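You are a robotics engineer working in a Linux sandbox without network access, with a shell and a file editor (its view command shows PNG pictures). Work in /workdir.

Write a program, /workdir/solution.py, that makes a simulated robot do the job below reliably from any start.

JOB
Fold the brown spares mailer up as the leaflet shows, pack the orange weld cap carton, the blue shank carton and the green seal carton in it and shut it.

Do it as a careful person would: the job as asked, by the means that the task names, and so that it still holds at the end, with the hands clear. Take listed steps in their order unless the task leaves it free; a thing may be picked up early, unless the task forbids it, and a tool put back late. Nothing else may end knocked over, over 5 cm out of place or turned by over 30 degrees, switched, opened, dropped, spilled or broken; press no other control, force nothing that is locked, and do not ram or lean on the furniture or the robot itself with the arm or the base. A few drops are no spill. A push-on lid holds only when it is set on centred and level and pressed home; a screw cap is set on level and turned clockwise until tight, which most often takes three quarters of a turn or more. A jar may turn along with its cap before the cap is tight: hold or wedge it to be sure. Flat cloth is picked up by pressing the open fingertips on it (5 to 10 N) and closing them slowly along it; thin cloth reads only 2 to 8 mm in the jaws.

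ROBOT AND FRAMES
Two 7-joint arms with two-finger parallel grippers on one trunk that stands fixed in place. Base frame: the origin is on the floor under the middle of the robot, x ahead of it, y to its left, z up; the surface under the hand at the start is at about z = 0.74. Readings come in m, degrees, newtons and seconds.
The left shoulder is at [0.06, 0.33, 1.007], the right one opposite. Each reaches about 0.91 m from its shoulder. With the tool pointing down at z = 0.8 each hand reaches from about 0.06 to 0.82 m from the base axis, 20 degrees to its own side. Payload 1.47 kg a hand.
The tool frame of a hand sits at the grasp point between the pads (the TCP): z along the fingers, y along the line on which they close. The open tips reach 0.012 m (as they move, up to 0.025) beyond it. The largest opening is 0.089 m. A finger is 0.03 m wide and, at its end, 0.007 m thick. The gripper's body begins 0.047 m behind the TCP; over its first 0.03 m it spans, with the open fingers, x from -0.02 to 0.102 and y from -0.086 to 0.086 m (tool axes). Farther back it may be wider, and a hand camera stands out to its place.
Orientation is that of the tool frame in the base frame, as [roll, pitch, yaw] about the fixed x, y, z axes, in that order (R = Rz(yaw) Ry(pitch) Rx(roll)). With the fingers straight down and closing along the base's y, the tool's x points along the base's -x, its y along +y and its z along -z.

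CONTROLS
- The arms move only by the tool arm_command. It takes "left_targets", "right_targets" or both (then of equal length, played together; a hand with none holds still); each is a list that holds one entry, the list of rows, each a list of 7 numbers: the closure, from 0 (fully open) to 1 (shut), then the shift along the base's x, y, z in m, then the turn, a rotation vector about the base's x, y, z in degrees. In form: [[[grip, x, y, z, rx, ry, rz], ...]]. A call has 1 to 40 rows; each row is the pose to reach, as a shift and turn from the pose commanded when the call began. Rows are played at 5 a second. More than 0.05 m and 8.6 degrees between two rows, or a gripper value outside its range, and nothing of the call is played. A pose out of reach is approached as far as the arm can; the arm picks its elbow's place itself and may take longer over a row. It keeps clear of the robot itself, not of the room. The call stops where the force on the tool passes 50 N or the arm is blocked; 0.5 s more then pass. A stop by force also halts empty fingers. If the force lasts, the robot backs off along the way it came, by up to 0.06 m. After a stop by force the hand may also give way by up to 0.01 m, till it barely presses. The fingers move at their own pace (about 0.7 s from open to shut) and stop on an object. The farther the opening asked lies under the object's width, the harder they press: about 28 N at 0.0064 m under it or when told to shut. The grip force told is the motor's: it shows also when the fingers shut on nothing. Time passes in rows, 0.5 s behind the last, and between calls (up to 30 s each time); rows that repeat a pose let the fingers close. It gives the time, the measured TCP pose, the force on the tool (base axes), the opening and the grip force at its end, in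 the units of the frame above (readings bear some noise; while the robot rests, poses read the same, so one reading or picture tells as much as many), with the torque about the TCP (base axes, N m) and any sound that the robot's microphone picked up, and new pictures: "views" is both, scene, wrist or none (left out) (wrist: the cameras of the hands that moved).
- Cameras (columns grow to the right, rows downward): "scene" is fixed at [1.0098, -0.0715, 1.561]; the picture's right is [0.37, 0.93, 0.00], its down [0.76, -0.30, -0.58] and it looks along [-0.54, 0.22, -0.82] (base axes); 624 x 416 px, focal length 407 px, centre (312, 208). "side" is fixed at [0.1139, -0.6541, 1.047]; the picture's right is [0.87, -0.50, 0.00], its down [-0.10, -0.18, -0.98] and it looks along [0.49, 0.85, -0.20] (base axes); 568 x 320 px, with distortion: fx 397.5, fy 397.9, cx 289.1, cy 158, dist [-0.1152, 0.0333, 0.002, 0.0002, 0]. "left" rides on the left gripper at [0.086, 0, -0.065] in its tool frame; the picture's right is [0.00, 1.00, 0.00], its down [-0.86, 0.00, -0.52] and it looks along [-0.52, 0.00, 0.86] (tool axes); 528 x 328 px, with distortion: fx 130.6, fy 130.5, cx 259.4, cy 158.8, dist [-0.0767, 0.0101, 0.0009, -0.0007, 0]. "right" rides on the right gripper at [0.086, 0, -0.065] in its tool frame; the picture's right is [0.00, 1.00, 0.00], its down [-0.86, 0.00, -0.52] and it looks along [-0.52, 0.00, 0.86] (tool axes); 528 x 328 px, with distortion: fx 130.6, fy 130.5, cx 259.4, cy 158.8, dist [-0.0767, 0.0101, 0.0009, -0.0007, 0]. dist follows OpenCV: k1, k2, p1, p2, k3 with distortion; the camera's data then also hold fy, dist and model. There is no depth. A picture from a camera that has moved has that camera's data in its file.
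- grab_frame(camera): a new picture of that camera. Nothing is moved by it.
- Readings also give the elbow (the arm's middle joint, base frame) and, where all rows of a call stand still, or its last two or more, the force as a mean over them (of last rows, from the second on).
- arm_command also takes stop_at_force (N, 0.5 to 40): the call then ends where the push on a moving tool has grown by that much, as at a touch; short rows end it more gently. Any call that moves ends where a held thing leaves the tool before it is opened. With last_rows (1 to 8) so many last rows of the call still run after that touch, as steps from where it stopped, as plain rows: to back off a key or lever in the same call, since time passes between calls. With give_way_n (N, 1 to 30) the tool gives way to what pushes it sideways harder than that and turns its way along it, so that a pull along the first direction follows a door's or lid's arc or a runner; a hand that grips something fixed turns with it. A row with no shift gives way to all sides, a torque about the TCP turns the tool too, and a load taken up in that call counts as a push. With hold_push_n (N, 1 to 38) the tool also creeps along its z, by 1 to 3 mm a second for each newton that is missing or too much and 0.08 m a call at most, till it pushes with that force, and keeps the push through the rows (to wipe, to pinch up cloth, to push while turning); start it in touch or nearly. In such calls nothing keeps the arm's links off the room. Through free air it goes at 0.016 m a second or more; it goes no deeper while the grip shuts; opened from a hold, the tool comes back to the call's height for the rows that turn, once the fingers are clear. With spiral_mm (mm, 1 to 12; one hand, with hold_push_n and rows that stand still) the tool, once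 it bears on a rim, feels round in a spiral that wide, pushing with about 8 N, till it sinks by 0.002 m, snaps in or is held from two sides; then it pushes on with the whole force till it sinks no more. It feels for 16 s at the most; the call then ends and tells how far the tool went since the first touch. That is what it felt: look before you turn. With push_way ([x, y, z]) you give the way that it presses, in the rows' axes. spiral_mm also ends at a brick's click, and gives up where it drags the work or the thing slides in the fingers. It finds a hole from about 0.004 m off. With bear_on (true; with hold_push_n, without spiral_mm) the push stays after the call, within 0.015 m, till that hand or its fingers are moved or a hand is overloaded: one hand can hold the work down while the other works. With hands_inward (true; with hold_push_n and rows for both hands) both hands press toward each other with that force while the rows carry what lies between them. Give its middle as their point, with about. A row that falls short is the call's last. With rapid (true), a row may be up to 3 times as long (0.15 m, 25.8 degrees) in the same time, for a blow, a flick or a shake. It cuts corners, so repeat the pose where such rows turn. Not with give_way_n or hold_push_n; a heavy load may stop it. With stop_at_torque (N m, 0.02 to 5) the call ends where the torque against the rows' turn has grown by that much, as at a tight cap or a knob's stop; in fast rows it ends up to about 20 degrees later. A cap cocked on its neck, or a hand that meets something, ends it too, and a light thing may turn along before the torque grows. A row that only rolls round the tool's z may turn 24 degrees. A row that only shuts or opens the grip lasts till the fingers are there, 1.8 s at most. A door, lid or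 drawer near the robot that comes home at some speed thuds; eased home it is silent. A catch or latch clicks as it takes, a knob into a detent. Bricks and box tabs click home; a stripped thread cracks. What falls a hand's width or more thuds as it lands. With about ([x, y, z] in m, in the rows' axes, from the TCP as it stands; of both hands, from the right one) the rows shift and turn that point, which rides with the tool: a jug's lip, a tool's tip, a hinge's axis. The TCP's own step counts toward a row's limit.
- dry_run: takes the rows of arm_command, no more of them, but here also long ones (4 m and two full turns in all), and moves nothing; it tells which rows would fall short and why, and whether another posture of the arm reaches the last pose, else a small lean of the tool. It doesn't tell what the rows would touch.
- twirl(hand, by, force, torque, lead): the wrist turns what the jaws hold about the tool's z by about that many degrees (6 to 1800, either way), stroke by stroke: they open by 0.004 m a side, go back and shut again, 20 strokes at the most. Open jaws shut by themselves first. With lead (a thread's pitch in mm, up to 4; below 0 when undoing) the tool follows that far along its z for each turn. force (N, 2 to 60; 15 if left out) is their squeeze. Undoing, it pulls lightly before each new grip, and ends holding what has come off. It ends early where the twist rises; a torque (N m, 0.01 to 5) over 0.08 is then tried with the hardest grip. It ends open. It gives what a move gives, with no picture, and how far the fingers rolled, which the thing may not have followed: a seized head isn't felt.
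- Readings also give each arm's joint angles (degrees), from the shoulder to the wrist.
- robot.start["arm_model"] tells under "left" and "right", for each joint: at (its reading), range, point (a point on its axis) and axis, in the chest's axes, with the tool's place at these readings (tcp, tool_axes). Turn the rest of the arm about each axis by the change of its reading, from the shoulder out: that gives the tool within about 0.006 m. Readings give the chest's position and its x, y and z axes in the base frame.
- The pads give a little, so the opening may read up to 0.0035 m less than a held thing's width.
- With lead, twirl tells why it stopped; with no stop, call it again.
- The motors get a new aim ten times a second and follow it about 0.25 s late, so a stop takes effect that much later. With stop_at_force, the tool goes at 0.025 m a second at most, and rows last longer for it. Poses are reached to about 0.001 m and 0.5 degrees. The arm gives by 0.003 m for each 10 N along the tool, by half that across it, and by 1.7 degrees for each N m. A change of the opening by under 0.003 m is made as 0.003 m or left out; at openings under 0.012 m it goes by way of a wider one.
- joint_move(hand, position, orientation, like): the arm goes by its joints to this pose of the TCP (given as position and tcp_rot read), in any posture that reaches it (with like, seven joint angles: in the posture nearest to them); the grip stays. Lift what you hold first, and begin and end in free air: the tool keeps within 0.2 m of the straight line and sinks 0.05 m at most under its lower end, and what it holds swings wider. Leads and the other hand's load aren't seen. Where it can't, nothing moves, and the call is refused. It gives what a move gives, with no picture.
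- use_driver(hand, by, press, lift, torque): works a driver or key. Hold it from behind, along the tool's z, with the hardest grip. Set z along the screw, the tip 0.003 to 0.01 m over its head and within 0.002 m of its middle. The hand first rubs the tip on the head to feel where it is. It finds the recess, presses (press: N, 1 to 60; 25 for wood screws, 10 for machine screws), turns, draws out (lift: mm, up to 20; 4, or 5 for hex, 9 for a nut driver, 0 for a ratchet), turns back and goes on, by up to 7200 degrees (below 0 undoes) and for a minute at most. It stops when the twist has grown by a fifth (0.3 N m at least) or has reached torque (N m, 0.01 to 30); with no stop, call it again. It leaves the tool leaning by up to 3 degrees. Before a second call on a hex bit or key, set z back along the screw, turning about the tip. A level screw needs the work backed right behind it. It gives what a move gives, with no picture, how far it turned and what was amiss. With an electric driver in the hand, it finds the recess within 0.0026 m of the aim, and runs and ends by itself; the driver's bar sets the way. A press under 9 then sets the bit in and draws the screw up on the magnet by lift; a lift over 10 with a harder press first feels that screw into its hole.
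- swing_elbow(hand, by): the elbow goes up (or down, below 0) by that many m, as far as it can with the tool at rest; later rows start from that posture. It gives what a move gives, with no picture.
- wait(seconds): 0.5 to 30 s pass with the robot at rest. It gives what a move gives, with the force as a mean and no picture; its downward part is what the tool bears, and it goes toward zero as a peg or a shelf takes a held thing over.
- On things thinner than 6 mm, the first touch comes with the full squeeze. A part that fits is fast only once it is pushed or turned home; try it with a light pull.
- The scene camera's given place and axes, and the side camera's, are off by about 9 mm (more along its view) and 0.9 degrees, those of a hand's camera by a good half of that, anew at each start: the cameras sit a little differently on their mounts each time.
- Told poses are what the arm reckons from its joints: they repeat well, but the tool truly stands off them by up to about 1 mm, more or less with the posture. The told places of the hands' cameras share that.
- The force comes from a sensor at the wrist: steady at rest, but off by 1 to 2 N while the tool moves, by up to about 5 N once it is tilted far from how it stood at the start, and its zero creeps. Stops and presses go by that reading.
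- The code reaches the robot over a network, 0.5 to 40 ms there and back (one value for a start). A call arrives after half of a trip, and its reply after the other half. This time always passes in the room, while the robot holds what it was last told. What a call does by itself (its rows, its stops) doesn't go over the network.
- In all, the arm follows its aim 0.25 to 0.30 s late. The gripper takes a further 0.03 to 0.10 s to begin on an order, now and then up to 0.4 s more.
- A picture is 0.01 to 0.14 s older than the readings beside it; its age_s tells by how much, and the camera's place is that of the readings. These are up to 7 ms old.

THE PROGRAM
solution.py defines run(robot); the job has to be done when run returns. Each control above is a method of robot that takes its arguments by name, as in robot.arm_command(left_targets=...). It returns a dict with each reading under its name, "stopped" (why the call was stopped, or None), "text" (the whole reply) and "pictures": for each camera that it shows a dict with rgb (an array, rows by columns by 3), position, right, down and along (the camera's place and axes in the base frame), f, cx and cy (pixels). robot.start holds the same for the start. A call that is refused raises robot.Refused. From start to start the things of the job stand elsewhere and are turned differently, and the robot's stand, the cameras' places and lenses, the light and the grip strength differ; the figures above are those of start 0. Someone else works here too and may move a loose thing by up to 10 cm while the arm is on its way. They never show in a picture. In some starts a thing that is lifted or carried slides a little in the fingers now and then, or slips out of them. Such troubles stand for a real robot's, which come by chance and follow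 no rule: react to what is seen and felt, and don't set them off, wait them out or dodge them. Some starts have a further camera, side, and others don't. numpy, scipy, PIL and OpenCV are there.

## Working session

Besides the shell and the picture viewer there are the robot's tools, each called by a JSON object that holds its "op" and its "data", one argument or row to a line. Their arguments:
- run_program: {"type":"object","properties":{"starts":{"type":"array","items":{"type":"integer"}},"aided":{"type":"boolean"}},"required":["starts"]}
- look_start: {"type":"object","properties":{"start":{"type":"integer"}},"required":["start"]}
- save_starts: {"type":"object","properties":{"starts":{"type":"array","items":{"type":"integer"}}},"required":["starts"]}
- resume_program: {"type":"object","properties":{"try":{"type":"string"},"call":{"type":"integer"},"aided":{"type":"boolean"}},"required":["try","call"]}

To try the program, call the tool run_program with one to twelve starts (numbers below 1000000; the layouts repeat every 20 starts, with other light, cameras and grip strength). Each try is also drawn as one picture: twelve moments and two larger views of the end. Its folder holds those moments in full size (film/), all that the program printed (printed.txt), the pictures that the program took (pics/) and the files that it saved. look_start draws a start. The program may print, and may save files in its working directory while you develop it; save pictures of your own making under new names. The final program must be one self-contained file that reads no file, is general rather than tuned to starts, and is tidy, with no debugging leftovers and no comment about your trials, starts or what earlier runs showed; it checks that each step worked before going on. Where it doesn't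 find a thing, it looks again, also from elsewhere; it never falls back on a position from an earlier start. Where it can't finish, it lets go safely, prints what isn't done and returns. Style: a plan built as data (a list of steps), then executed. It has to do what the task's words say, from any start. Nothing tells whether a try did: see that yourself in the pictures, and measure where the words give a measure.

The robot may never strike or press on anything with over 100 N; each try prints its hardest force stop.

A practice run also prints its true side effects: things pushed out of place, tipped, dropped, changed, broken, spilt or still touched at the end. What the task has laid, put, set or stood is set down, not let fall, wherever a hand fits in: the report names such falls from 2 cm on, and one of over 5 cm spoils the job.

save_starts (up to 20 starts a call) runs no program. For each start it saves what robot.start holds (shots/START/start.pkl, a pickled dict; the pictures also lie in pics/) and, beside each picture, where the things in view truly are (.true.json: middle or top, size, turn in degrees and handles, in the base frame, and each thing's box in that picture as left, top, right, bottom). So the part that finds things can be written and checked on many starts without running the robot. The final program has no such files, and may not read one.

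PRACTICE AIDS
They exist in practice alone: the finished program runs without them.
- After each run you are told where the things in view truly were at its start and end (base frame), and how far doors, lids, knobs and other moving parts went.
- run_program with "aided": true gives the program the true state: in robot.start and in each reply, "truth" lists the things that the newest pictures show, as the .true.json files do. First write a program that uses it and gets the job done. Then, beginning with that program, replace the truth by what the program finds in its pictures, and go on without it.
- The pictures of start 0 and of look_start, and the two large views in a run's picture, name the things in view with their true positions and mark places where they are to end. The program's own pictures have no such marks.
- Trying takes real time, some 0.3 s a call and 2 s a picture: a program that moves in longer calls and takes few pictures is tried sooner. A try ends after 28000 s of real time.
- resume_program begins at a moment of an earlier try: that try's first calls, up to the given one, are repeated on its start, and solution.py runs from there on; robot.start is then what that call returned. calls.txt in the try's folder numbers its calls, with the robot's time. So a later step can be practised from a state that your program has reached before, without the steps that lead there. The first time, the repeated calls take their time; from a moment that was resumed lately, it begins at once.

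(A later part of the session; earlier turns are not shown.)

```bash
cd /workdir; sed -n 1060,1360p solution.py
```

```text
    def grip(self, name, turn, lean):
        """The pose that holds a carton, with the camera turned so far from its long side; lean goes by the camera."""
        frame, size = self.cartons[name]
        span = size[0] if turn % 180 else size[1]
        lowest = standing(0, 0, CARD + 2, 0, lean, span + 12)[2]
        return placed(pose(0, 0, max(size[2] - 13, 10, lowest), turn, turned(lean, turn), span), frame)

    def obstacles(self, name):
        """Points on the mailer and on the tops of the other cartons."""
        panels = np.split(card_rims(self.sight.box, self.sight.angles)[0], RIM_ENDS[:-1])
        tops = self.others(name)
        return np.vstack([*panels, *[(p + p.mean(0)) / 2 for p in panels], np.c_[tops, np.full(len(tops), 26)]])

    def best_grip(self, name, hand, turns, leans):
        """The turn and lean that keep the hand off everything, its wrist untwisted and its camera off the leaflet."""
        def awkward(way):
            grip = self.grip(name, *way)
            roll = abs(bearing_and_roll(hand, grip)[1])
            hits = sum(within_hand(obstacles, drawn_back(grip, d, grip[6] + 12)) for d in (0, 30, 65))
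            hits += 10 * sum(np.all(np.abs(grip - p) < [15, 15, 15, 30, 6, 6, 5]) for p in self.blocked)
            return (roll + 20 * max(0, roll - 150) + abs(grip[3] - self.arms.aim[hand][3]) / 5 + np.abs(way[1]) @ [2, 8]
                    + 30 * hits + 3 * max(0, grip[1] + (112 + 1.7 * way[1][0]) * cos_sin(grip[3])[1] - self.edge - 390))

        obstacles = self.obstacles(name)
        return min((way for way in product(turns, leans) if self.grip(name, *way)[6] < WIDEST_GRIP), key=awkward)

    def by_box(self, name):
        """Whether a carton lies in the folded box or close by it."""
        return bool(self.sight.folded and abs(self.cartons[name][0][0] - self.sight.box[0]) < 190)

    def take(self, name, hand, turns, leans):
        """Looks at a carton from just above, grips it lightly and lifts it. Returns the pose that held it."""
        height, by_box, views = 65, self.by_box(name), []
        for _ in range(5):
            turn, lean = self.best_grip(name, hand, turns, leans)
            grip, now = self.grip(name, turn, lean), self.arms.aim[hand]
            over = drawn_back(grip, height, grip[6] + 12) if by_box else shifted(grip, z=height, width=OPEN)
            before = shifted(over, y=-50 * by_box, z=120 - over[2])
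            free = np.r_[self.sight.box[0] + (200 if hand == 'right' else -200) if by_box else grip[0], before[1:3]]
            detour = [shifted(now, y=-30 * by_box, z=max(0, 110 - now[2])), np.r_[free, now[3:]],
                      untwisted(hand, np.r_[free, over[3:]]), before]
            self.arms.move({hand: detour * int(np.abs(over - now).max() > 20) + [over]})
            views = views * by_box + self.views([hand])
            if self.spot(views, name, grip[:2]):
                if self.by_box(name) > by_box:
                    raise Trouble(f'the {name} carton lies by the box')
                if np.abs(self.grip(name, turn, lean) - grip).max() < 7:
                    break
            elif height == 65:
                height = 100
            else:
                self.find(name)
                raise Trouble(f'the {name} carton is not where it was')
        else:
            raise Trouble(f'the {name} carton is not seen well')
        if self.cartons[name][1][2] > HEADROOM and not by_box:
            self.lay_flat(name, hand)
            raise Trouble(f'the {name} carton stood on its end')
        grip = self.grip(name, turn, lean)
        wide, tight = grip[6] + (12 if by_box else 16), grip[6] - 3
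        self.arms.move({hand: [drawn_back(grip, 52 if by_box else 26, wide)]}, speed=80)
        if self.arms.move({hand: [shifted(grip, width=wide)]}, feel=5):
            self.blocked.append(grip)
            raise Trouble(f'a finger met something at the {name} carton')
        self.arms.move({hand: [shifted(grip, width=tight)]}, hold=3)
        self.carrier = hand
        self.carry(name, hand, [drawn_back(grip, 38, tight)])
        return shifted(grip, width=tight)

    def lay_flat(self, name, hand):
        """Tips over a carton that stands on its end under the hand, away from the table's edge."""
        frame, size = self.cartons[name]
        away = turned([0, 1], wrap(frame[2], 180))
        start, end = (pose(*frame[:2] + d * away, size[2] - 10, self.arms.aim[hand][3]) for d in (-40, size[2] / 3))
        self.arms.move({hand: [shifted(start, z=60)]}, hold=3)
        self.arms.move({hand: [start, end]}, feel=5)
        self.arms.move({hand: [shifted(self.arms.aim[hand], z=70, width=OPEN)]})
        self.look_under(hand, name)

    def carry(self, name, hand, path):
        self.arms.move({hand: path}, speed=120)
        if self.arms.reply[hand + '_grip_force'] < 2:
            self.carrier = None
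            self.let_go()
            self.look_under(hand, name)
            raise Trouble(f'the {name} carton slipped out of the hand')

    def put(self, name, hand, place, yaw):
        """Lowers the carton till it touches and lets go, unless it meets something on the way. Tells whether it did."""
        self.carry(name, hand, [shifted(place, z=30)])
        self.arms.move({hand: [shifted(place, z=-1.5)]}, speed=20, feel=3)
        if self.arms.aim[hand][2] > place[2] + 14:
            return False
        self.carrier = None
        self.cartons[name] = np.array([*place[:2], yaw]), self.cartons[name][1]
        free = shifted(self.arms.aim[hand], z=1.5, width=place[6] + 12)
        self.arms.move({hand: [shifted(free, width=place[6]), free]}, hold=2)
        self.arms.move({hand: [shifted(free, z=70)]}, speed=80)
        self.arms.take_stock()
        return True

    def bring(self, name, hand, grip, way, place, yaw):
        """Carries a carton along a way to a place; if that is not free, back to where it was."""
        self.carry(name, hand, way)
        if not self.put(name, hand, place, yaw):
            self.carry(name, hand, way[::-1] + [shifted(grip, z=36)])
            self.put(name, hand, grip, self.cartons[name][0][2])
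            raise Trouble(f'the place for the {name} carton is not free')

    def park(self, name):
        """Sets a carton down on the nearest free spot at the side of the table."""
        def crowded(spot):
            points = footprint(spot, size)
            return max(0, 12 - self.room(points), 55 - gap(points, self.others(name)))

        hand = self.hand_for(name)
        frame, size = self.cartons[name]
        spots = [np.array([x, y, 90]) for y in np.arange(self.edge + 70, min(self.edge + 275, 590), 25)
                 for x in (range(-460, -300, 20) if hand == 'left' else range(260, int(self.right_end) - 30, 10))]
        spot = min(spots, key=lambda s: 100 * crowded(s) + np.hypot(*(s - frame)[:2]))
        if crowded(spot) > 35:
            raise Trouble(f'there is no room for the {name} carton')
        self.either_side(0, 400, 130, 300)
        grip = self.take(name, hand, TURNS, [(0, 0)])
        place = np.r_[spot[:2], grip[2], 90 + wrap(round(grip[3] - self.cartons[name][0][2]), 180), grip[4:]]
        self.bring(name, hand, grip, [shifted(place, z=36)], place, 90)
        self.parking = np.vstack([self.parking, spot[:2]])

    def slide(self, corners, frames):
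        """Sets a finger on the table in each of two inner corners of the blank, and slides it through the frames."""
        def go(stations, speed, feel=None):
            return self.arms.move(dict(zip(HANDS, zip(*[cage(corners, *s) for s in stations]))), speed, feel=feel)

        first, last = frames[0], frames[-1]
        go([(first, 12, 100), (first, 12, 32)], 200)
        if go([(first, 12, 5)], 25, feel=5):
            raise Trouble('a finger met something beside the blank')
        go([(first, 10, -2.2), (first, 1.2, -2.2)], 20)
        go([(frame, 1.2, -2.2) for frame in frames], 35)
        go([(last, 1.2, 1), (last, 6, 2), (last, 8, 70)], 100)
        self.sight.box = last

    def stroke(self, diagonal, goal):
        """The way toward the goal with the fingers on one diagonal of the blank: its drawbacks, corners and frames."""
        def off_table(frame, pairs, play, margin):
            return max(0, self.edge + margin - min(p[1] for pair in pairs for p in cage(pair, frame, play, 0)))

        box = self.sight.box
        line = wrap(box[2] + 21 * diagonal, 180)
        end = np.clip(0, box[2] - line - 65, box[2] - line + 65)
        corners = np.outer([-1, 1], [140.5, 52 * diagonal]) * np.sign(cos_sin(box[2] + 21 * diagonal)[0])
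        centre = self.turning_point() if abs(box[2]) > 15 else middle(goal)
        yaws = np.linspace(box[2], end, int(abs(box[2] - end) / 5) + 2)
        frames = [np.array([*(centre - turned(MIDDLE, yaw)), yaw]) for yaw in yaws]
        frames = [f + [0, off_table(f, [corners, corners * [1, -1]] if end else [corners], 1.2, 17), 0] for f in frames]
        lean = max(-p[5] for p in cage(corners, box, 12, 0))
        unsafe = off_table(box, [corners], 12, 0) > 0 or abs(line) > 85
        drawbacks = unsafe, lean > 10, abs(end), abs(line) > 40, -diagonal * box[2]
        return drawbacks, corners, [box] + frames + [goal] * int(end == 0)

    def at_edge(self, fold):
        """Moves cartons aside, turns and slides the blank till its front wall overhangs the table's edge, and folds."""
        goal = np.array([WORK_X, self.edge + BASE_Y + WALL - (6 if self.cramped else 20), 0])
        for _ in range(14):
            views = self.look()
            box = self.sight.box
            if np.all(np.abs(box - goal + [0, HOOK_X * np.radians(box[2]), 0]) < [15, 1.8 if self.cramped else 4, 2]):
                return fold(self)
            for name, (frame, _) in self.cartons.items():
                if self.misplaced(name):
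                    self.spot(views, name, frame[:2])
            in_the_way = [name for name in CARTONS if self.misplaced(name)]
            if in_the_way:
                self.attempt(self.park, in_the_way[0])
            elif np.all(np.abs(box - goal) < [15, 40, 5]):
                corners = np.array([[-146, 49.8], [146, 49.8]]) * [1, np.sign(box[1] - goal[1])]
                self.attempt(self.slide, corners, [box, np.array([box[0], goal[1], 0])])
            else:
                strokes = [self.stroke(diagonal, goal + [0, 8, 0]) for diagonal in (1, -1)]
                self.attempt(self.slide, *min(strokes, key=lambda stroke: stroke[0])[1:])
        raise Trouble("the blank does not come to the table's edge")

    def fetch(self, name):
        """Takes a carton that lies in the box or by it, and sets it down well beside it."""
        hand = self.hand_for(name)
        self.stand_by(180, 0)
        grip = self.take(name, hand, TURNS, list(product((0, 20), (0, 9, -9, 18, -18))))
        out = (262 - CARTONS[name][0] / 2) * (1 if hand == 'right' else -1)
        place = untwisted(hand, np.r_[self.sight.box[:2] + [out, -30], grip[2:]])
        lifted = shifted(drawn_back(grip, 50), z=18)
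        way = [lifted, np.r_[lifted[0], place[1], lifted[2:]], np.r_[place[:2], lifted[2], place[3:]]]
        self.bring(name, hand, grip, way, place, self.cartons[name][0][2] + place[3] - grip[3])

    def pack(self, name):
        """Lays a carton in its place in the box, with the hand leaning away from the lid."""
        if self.by_box(name):
            self.fetch(name)
        hand = self.hand_for(name)
        side = 1 if hand == 'right' else -1
        across = CARTONS[name][0] > WIDEST_GRIP
        self.stand_by(180, 0)
        grip = self.take(name, hand, TURNS[::2] if across else TURNS[1::2], [(0 if across else 20, 0)])
        cam, lean = (0, (0, -9)) if across else (270, (0, -20))
        slot = pose(side * SLOTS[name][0], SLOTS[name][1], CARD + grip[2] + 2 * across, cam, lean, grip[6])
        outside = pose(300, -40, grip[2] + 36, cam * 2 / 3, (-20 * (not across), 0), grip[6])
        over = [np.r_[x, slot[1] + y, slot[2] + 58, slot[3:]] for x, y in ((175, -15), (120, 0), (slot[0], 0))]
        outside, slot, *over = [placed(mirrored(p, side), self.sight.box) for p in (outside, slot, *over)]
        clear = shifted(grip, x=side * max(0, side * (outside[0] - grip[0])), z=36)
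        self.bring(name, hand, grip, [clear, outside] + over, slot, self.sight.box[2])
        self.look_under(hand, name)
        if self.sight.beyond_walls(self.cartons[name][0]) > -10:
            raise Trouble(f'the {name} carton is not in the box')
        self.go(**{hand: [shifted(self.aim(hand), y=-30, z=20), shifted(self.aim(hand), x=side * 150, y=-40, z=20)]})

    def let_go(self):
        """Sets down what is carried, opens the fingers a little and draws the hands back along their length."""
        self.arms.aim = {h: self.arms.measured(h, width=p[6] if h == self.carrier else None)
                         for h, p in self.arms.aim.items()}
        with suppress(Trouble, self.robot.Refused):
            if self.carrier:
                p = self.arms.aim[self.carrier]
                self.arms.move({self.carrier: [shifted(p, z=5 - p[2])]}, feel=3)
            eased = {h: [shifted(p, width=min(OPEN, p[6] + 12 * (p[6] > 2)))] for h, p in self.arms.aim.items()}
            self.arms.move(eased, hold=2)
        self.carrier = None
        with suppress(Trouble, self.robot.Refused):
            self.arms.move({h: [drawn_back(p, 70 * (p[2] < 200))] for h, p in self.arms.aim.items()}, speed=60)

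    def attempt(self, action, *args):
        """Runs an action and tells whether it came to its end; if not, lets go."""
        try:
            action(*args)
        except (Trouble, self.robot.Refused) as trouble:
            print(f'Trouble: {trouble}')
            self.let_go()
            return False
        return True

    def review(self, step):
        """Measures what a step has left behind, and pushes the box back if it is askew or near the edge."""
        self.look({crease: aim for crease, (aim, _, _) in step.creases.items()})
        if self.sight.folded and (abs(self.sight.box[2]) > 12 or self.sight.box[1] < self.edge + BASE_Y + 15):
            self.square_up()
            self.look()

    def carry_out(self, step):
        """Does a step and checks it, again if need be. Tells whether it worked.

        A fold that cannot be seen well counts only if the box has not drifted away from the finger."""
        for failures in range(step.tries):
            slack, before = min(3 * failures, 6), self.sight.box
            worked = self.attempt(step.action, self, *step.args)
            if step.creases is not None and not any(self.attempt(self.review, step) for _ in range(3)):
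                return False
            if step.creases:
                stayed = np.hypot(*(self.sight.box - before)[:2]) < step.drift + 3 * slack
                worked = stayed and all(low - slack <= self.sight.angles[crease] <= high + slack
                                        for crease, (_, low, high) in step.creases.items())
            if worked:
                return True
        return False


Step = namedtuple('Step', 'what action args creases tries drift', defaults=((), None, 4, np.inf))
SIDES = {'right': 1, 'left': -1}

PLAN = [
    Step('find the blank and the table', Job.survey),
    Step('calibrate the cameras and find the cartons', Job.calibrate),
    Step('crease the back wall', Job.at_edge, (Job.crease_back,), {'back': (40, 25, 110)}),
    Step('stand the front wall up', Job.at_edge, (Job.stand_front,), {'front': (85, 70, 105)}),
    Step('stand the back wall up', Job.stand_back, (), {'back': (85, 70, 105)}),
    Step('push the box away from the edge', Job.square_up, (), {}),
    *[Step(f'fold the {word} ears in', Job.fold_ears, (side,),
           {('front ear', side): (85, 60, 130), ('back ear', side): (85, 60, 130)}, drift=13)
      for word, side in SIDES.items()],
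    *[Step(f'roll the {word} side wall over its ears', Job.roll_side, (side,),
           {('outer', side): (90, 80, 135), ('top', side): (92, 0, 180), ('inner', side): (87, 0, 180)})
      for word, side in reversed(SIDES.items())],
    *[Step(f'pack the {name} carton', Job.pack, (name,), {}, tries=10) for name in SLOTS],
    Step('fold the tuck flap', Job.fold_tuck, (), {'tuck': (80, 70, 100)}),
    *[Step(f'fold the {word} wing', Job.fold_wing, (side,), {('wing', side): (90, 82, 104)})
      for word, side in SIDES.items()],
    Step('shut the lid', Job.shut, (), {'lid': (90, 85, 130)}),
]


def run(robot):
    job = Job(robot)
    for done, step in enumerate(PLAN):
        if not job.carry_out(step):
            print('Not done: ' + '; '.join(left.what for left in PLAN[done:]) + '.')
            return
    print('The mailer is folded, packed and shut.')
```

```bash
cd /workdir; head -5 runs/104_start49/calls.txt; ls runs/104_start49; ls runs/104_start49/pics | wc -l; sed -n 275,330p runs/104_start49/calls.txt | cut -c1-260
```

```text
1 5.9 s joint_move
2 11.5 s joint_move
3 14.8 s arm_command
4 14.8 s grab_frame
5 14.9 s grab_frame
calls.txt
film
film.png
pics
printed.txt
solution.py
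162
275 587.8 s arm_command
276 593.8 s arm_command
277 594.7 s arm_command
278 597.1 s arm_command
279 598.7 s arm_command
280 600.2 s arm_command
281 600.2 s grab_frame
282 602.2 s arm_command
283 603.8 s arm_command
284 603.8 s grab_frame
285 603.8 s grab_frame
286 607.2 s arm_command
287 609.6 s arm_command
288 609.6 s grab_frame
289 614.3 s arm_command
290 614.3 s grab_frame
291 615.9 s arm_command
292 617.5 s arm_command
293 618.8 s arm_command
294 619.7 s arm_command
295 620.8 s arm_command
296 622.6 s arm_command
297 622.6 s grab_frame
298 623.9 s arm_command
299 625.6 s arm_command
300 629.6 s arm_command
301 631.1 s arm_command
302 631.1 s grab_frame
303 631.2 s grab_frame
304 634.3 s arm_command
305 636.6 s arm_command
306 636.6 s grab_frame
307 641.4 s arm_command
308 641.4 s grab_frame
309 642.9 s arm_command
310 644.5 s arm_command
311 645.8 s arm_command
312 646.7 s arm_command
313 647.9 s arm_command
314 649.6 s arm_command
315 649.6 s grab_frame
316 651.0 s arm_command
317 652.7 s arm_command
318 656.6 s arm_command
319 658.2 s arm_command
320 658.2 s grab_frame
321 658.2 s grab_frame
322 661.6 s arm_command
323 664.0 s arm_command
324 664.0 s grab_frame
325 665.3 s arm_command
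326 666.9 s arm_command
327 668.2 s arm_command
328 669.2 s arm_command
329 677.7 s arm_command
330 681.0 s arm_command
```

```bash
cd /workdir; for d in runs/0[89]*_start* runs/10*_start*; do n=$(grep -c "slipped" $d/printed.txt 2>/dev/null); l=$(tail -1 $d/printed.txt | cut -c1-40); echo "$d slips=$n $l"; done | grep -i "mailer is"
```

```text
runs/083_start33 slips=0 The mailer is folded, packed and shut.
runs/083_start35 slips=1 The mailer is folded, packed and shut.
runs/083_start36 slips=1 The mailer is folded, packed and shut.
runs/083_start37 slips=0 The mailer is folded, packed and shut.
runs/083_start38 slips=1 The mailer is folded, packed and shut.
runs/083_start39 slips=0 The mailer is folded, packed and shut.
runs/084_start20 slips=0 The mailer is folded, packed and shut.
runs/084_start22 slips=1 The mailer is folded, packed and shut.
runs/084_start23 slips=0 The mailer is folded, packed and shut.
runs/084_start24 slips=0 The mailer is folded, packed and shut.
runs/084_start25 slips=0 The mailer is folded, packed and shut.
runs/084_start27 slips=0 The mailer is folded, packed and shut.
runs/084_start28 slips=3 The mailer is folded, packed and shut.
runs/084_start31 slips=2 The mailer is folded, packed and shut.
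runs/094_start21 slips=1 The mailer is folded, packed and shut.
runs/094_start26 slips=0 The mailer is folded, packed and shut.
runs/094_start29 slips=0 The mailer is folded, packed and shut.
runs/094_start44 slips=1 The mailer is folded, packed and shut.
runs/094_start48 slips=1 The mailer is folded, packed and shut.
runs/101_start32 slips=0 The mailer is folded, packed and shut.
runs/101_start34 slips=0 The mailer is folded, packed and shut.
runs/101_start40 slips=1 The mailer is folded, packed and shut.
runs/101_start41 slips=0 The mailer is folded, packed and shut.
runs/101_start42 slips=0 The mailer is folded, packed and shut.
runs/101_start50 slips=0 The mailer is folded, packed and shut.
runs/103_start43 slips=1 The mailer is folded, packed and shut.
runs/103_start45 slips=0 The mailer is folded, packed and shut.
runs/103_start47 slips=0 The mailer is folded, packed and shut.
runs/103_start52 slips=2 The mailer is folded, packed and shut.
runs/103_start55 slips=0 The mailer is folded, packed and shut.
runs/103_start68 slips=0 The mailer is folded, packed and shut.
runs/104_start46 slips=0 The mailer is folded, packed and shut.
runs/104_start49 slips=2 The mailer is folded, packed and shut.
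runs/104_start51 slips=1 The mailer is folded, packed and shut.
runs/104_start53 slips=2 The mailer is folded, packed and shut.
runs/104_start56 slips=1 The mailer is folded, packed and shut.
runs/104_start57 slips=0 The mailer is folded, packed and shut.
```

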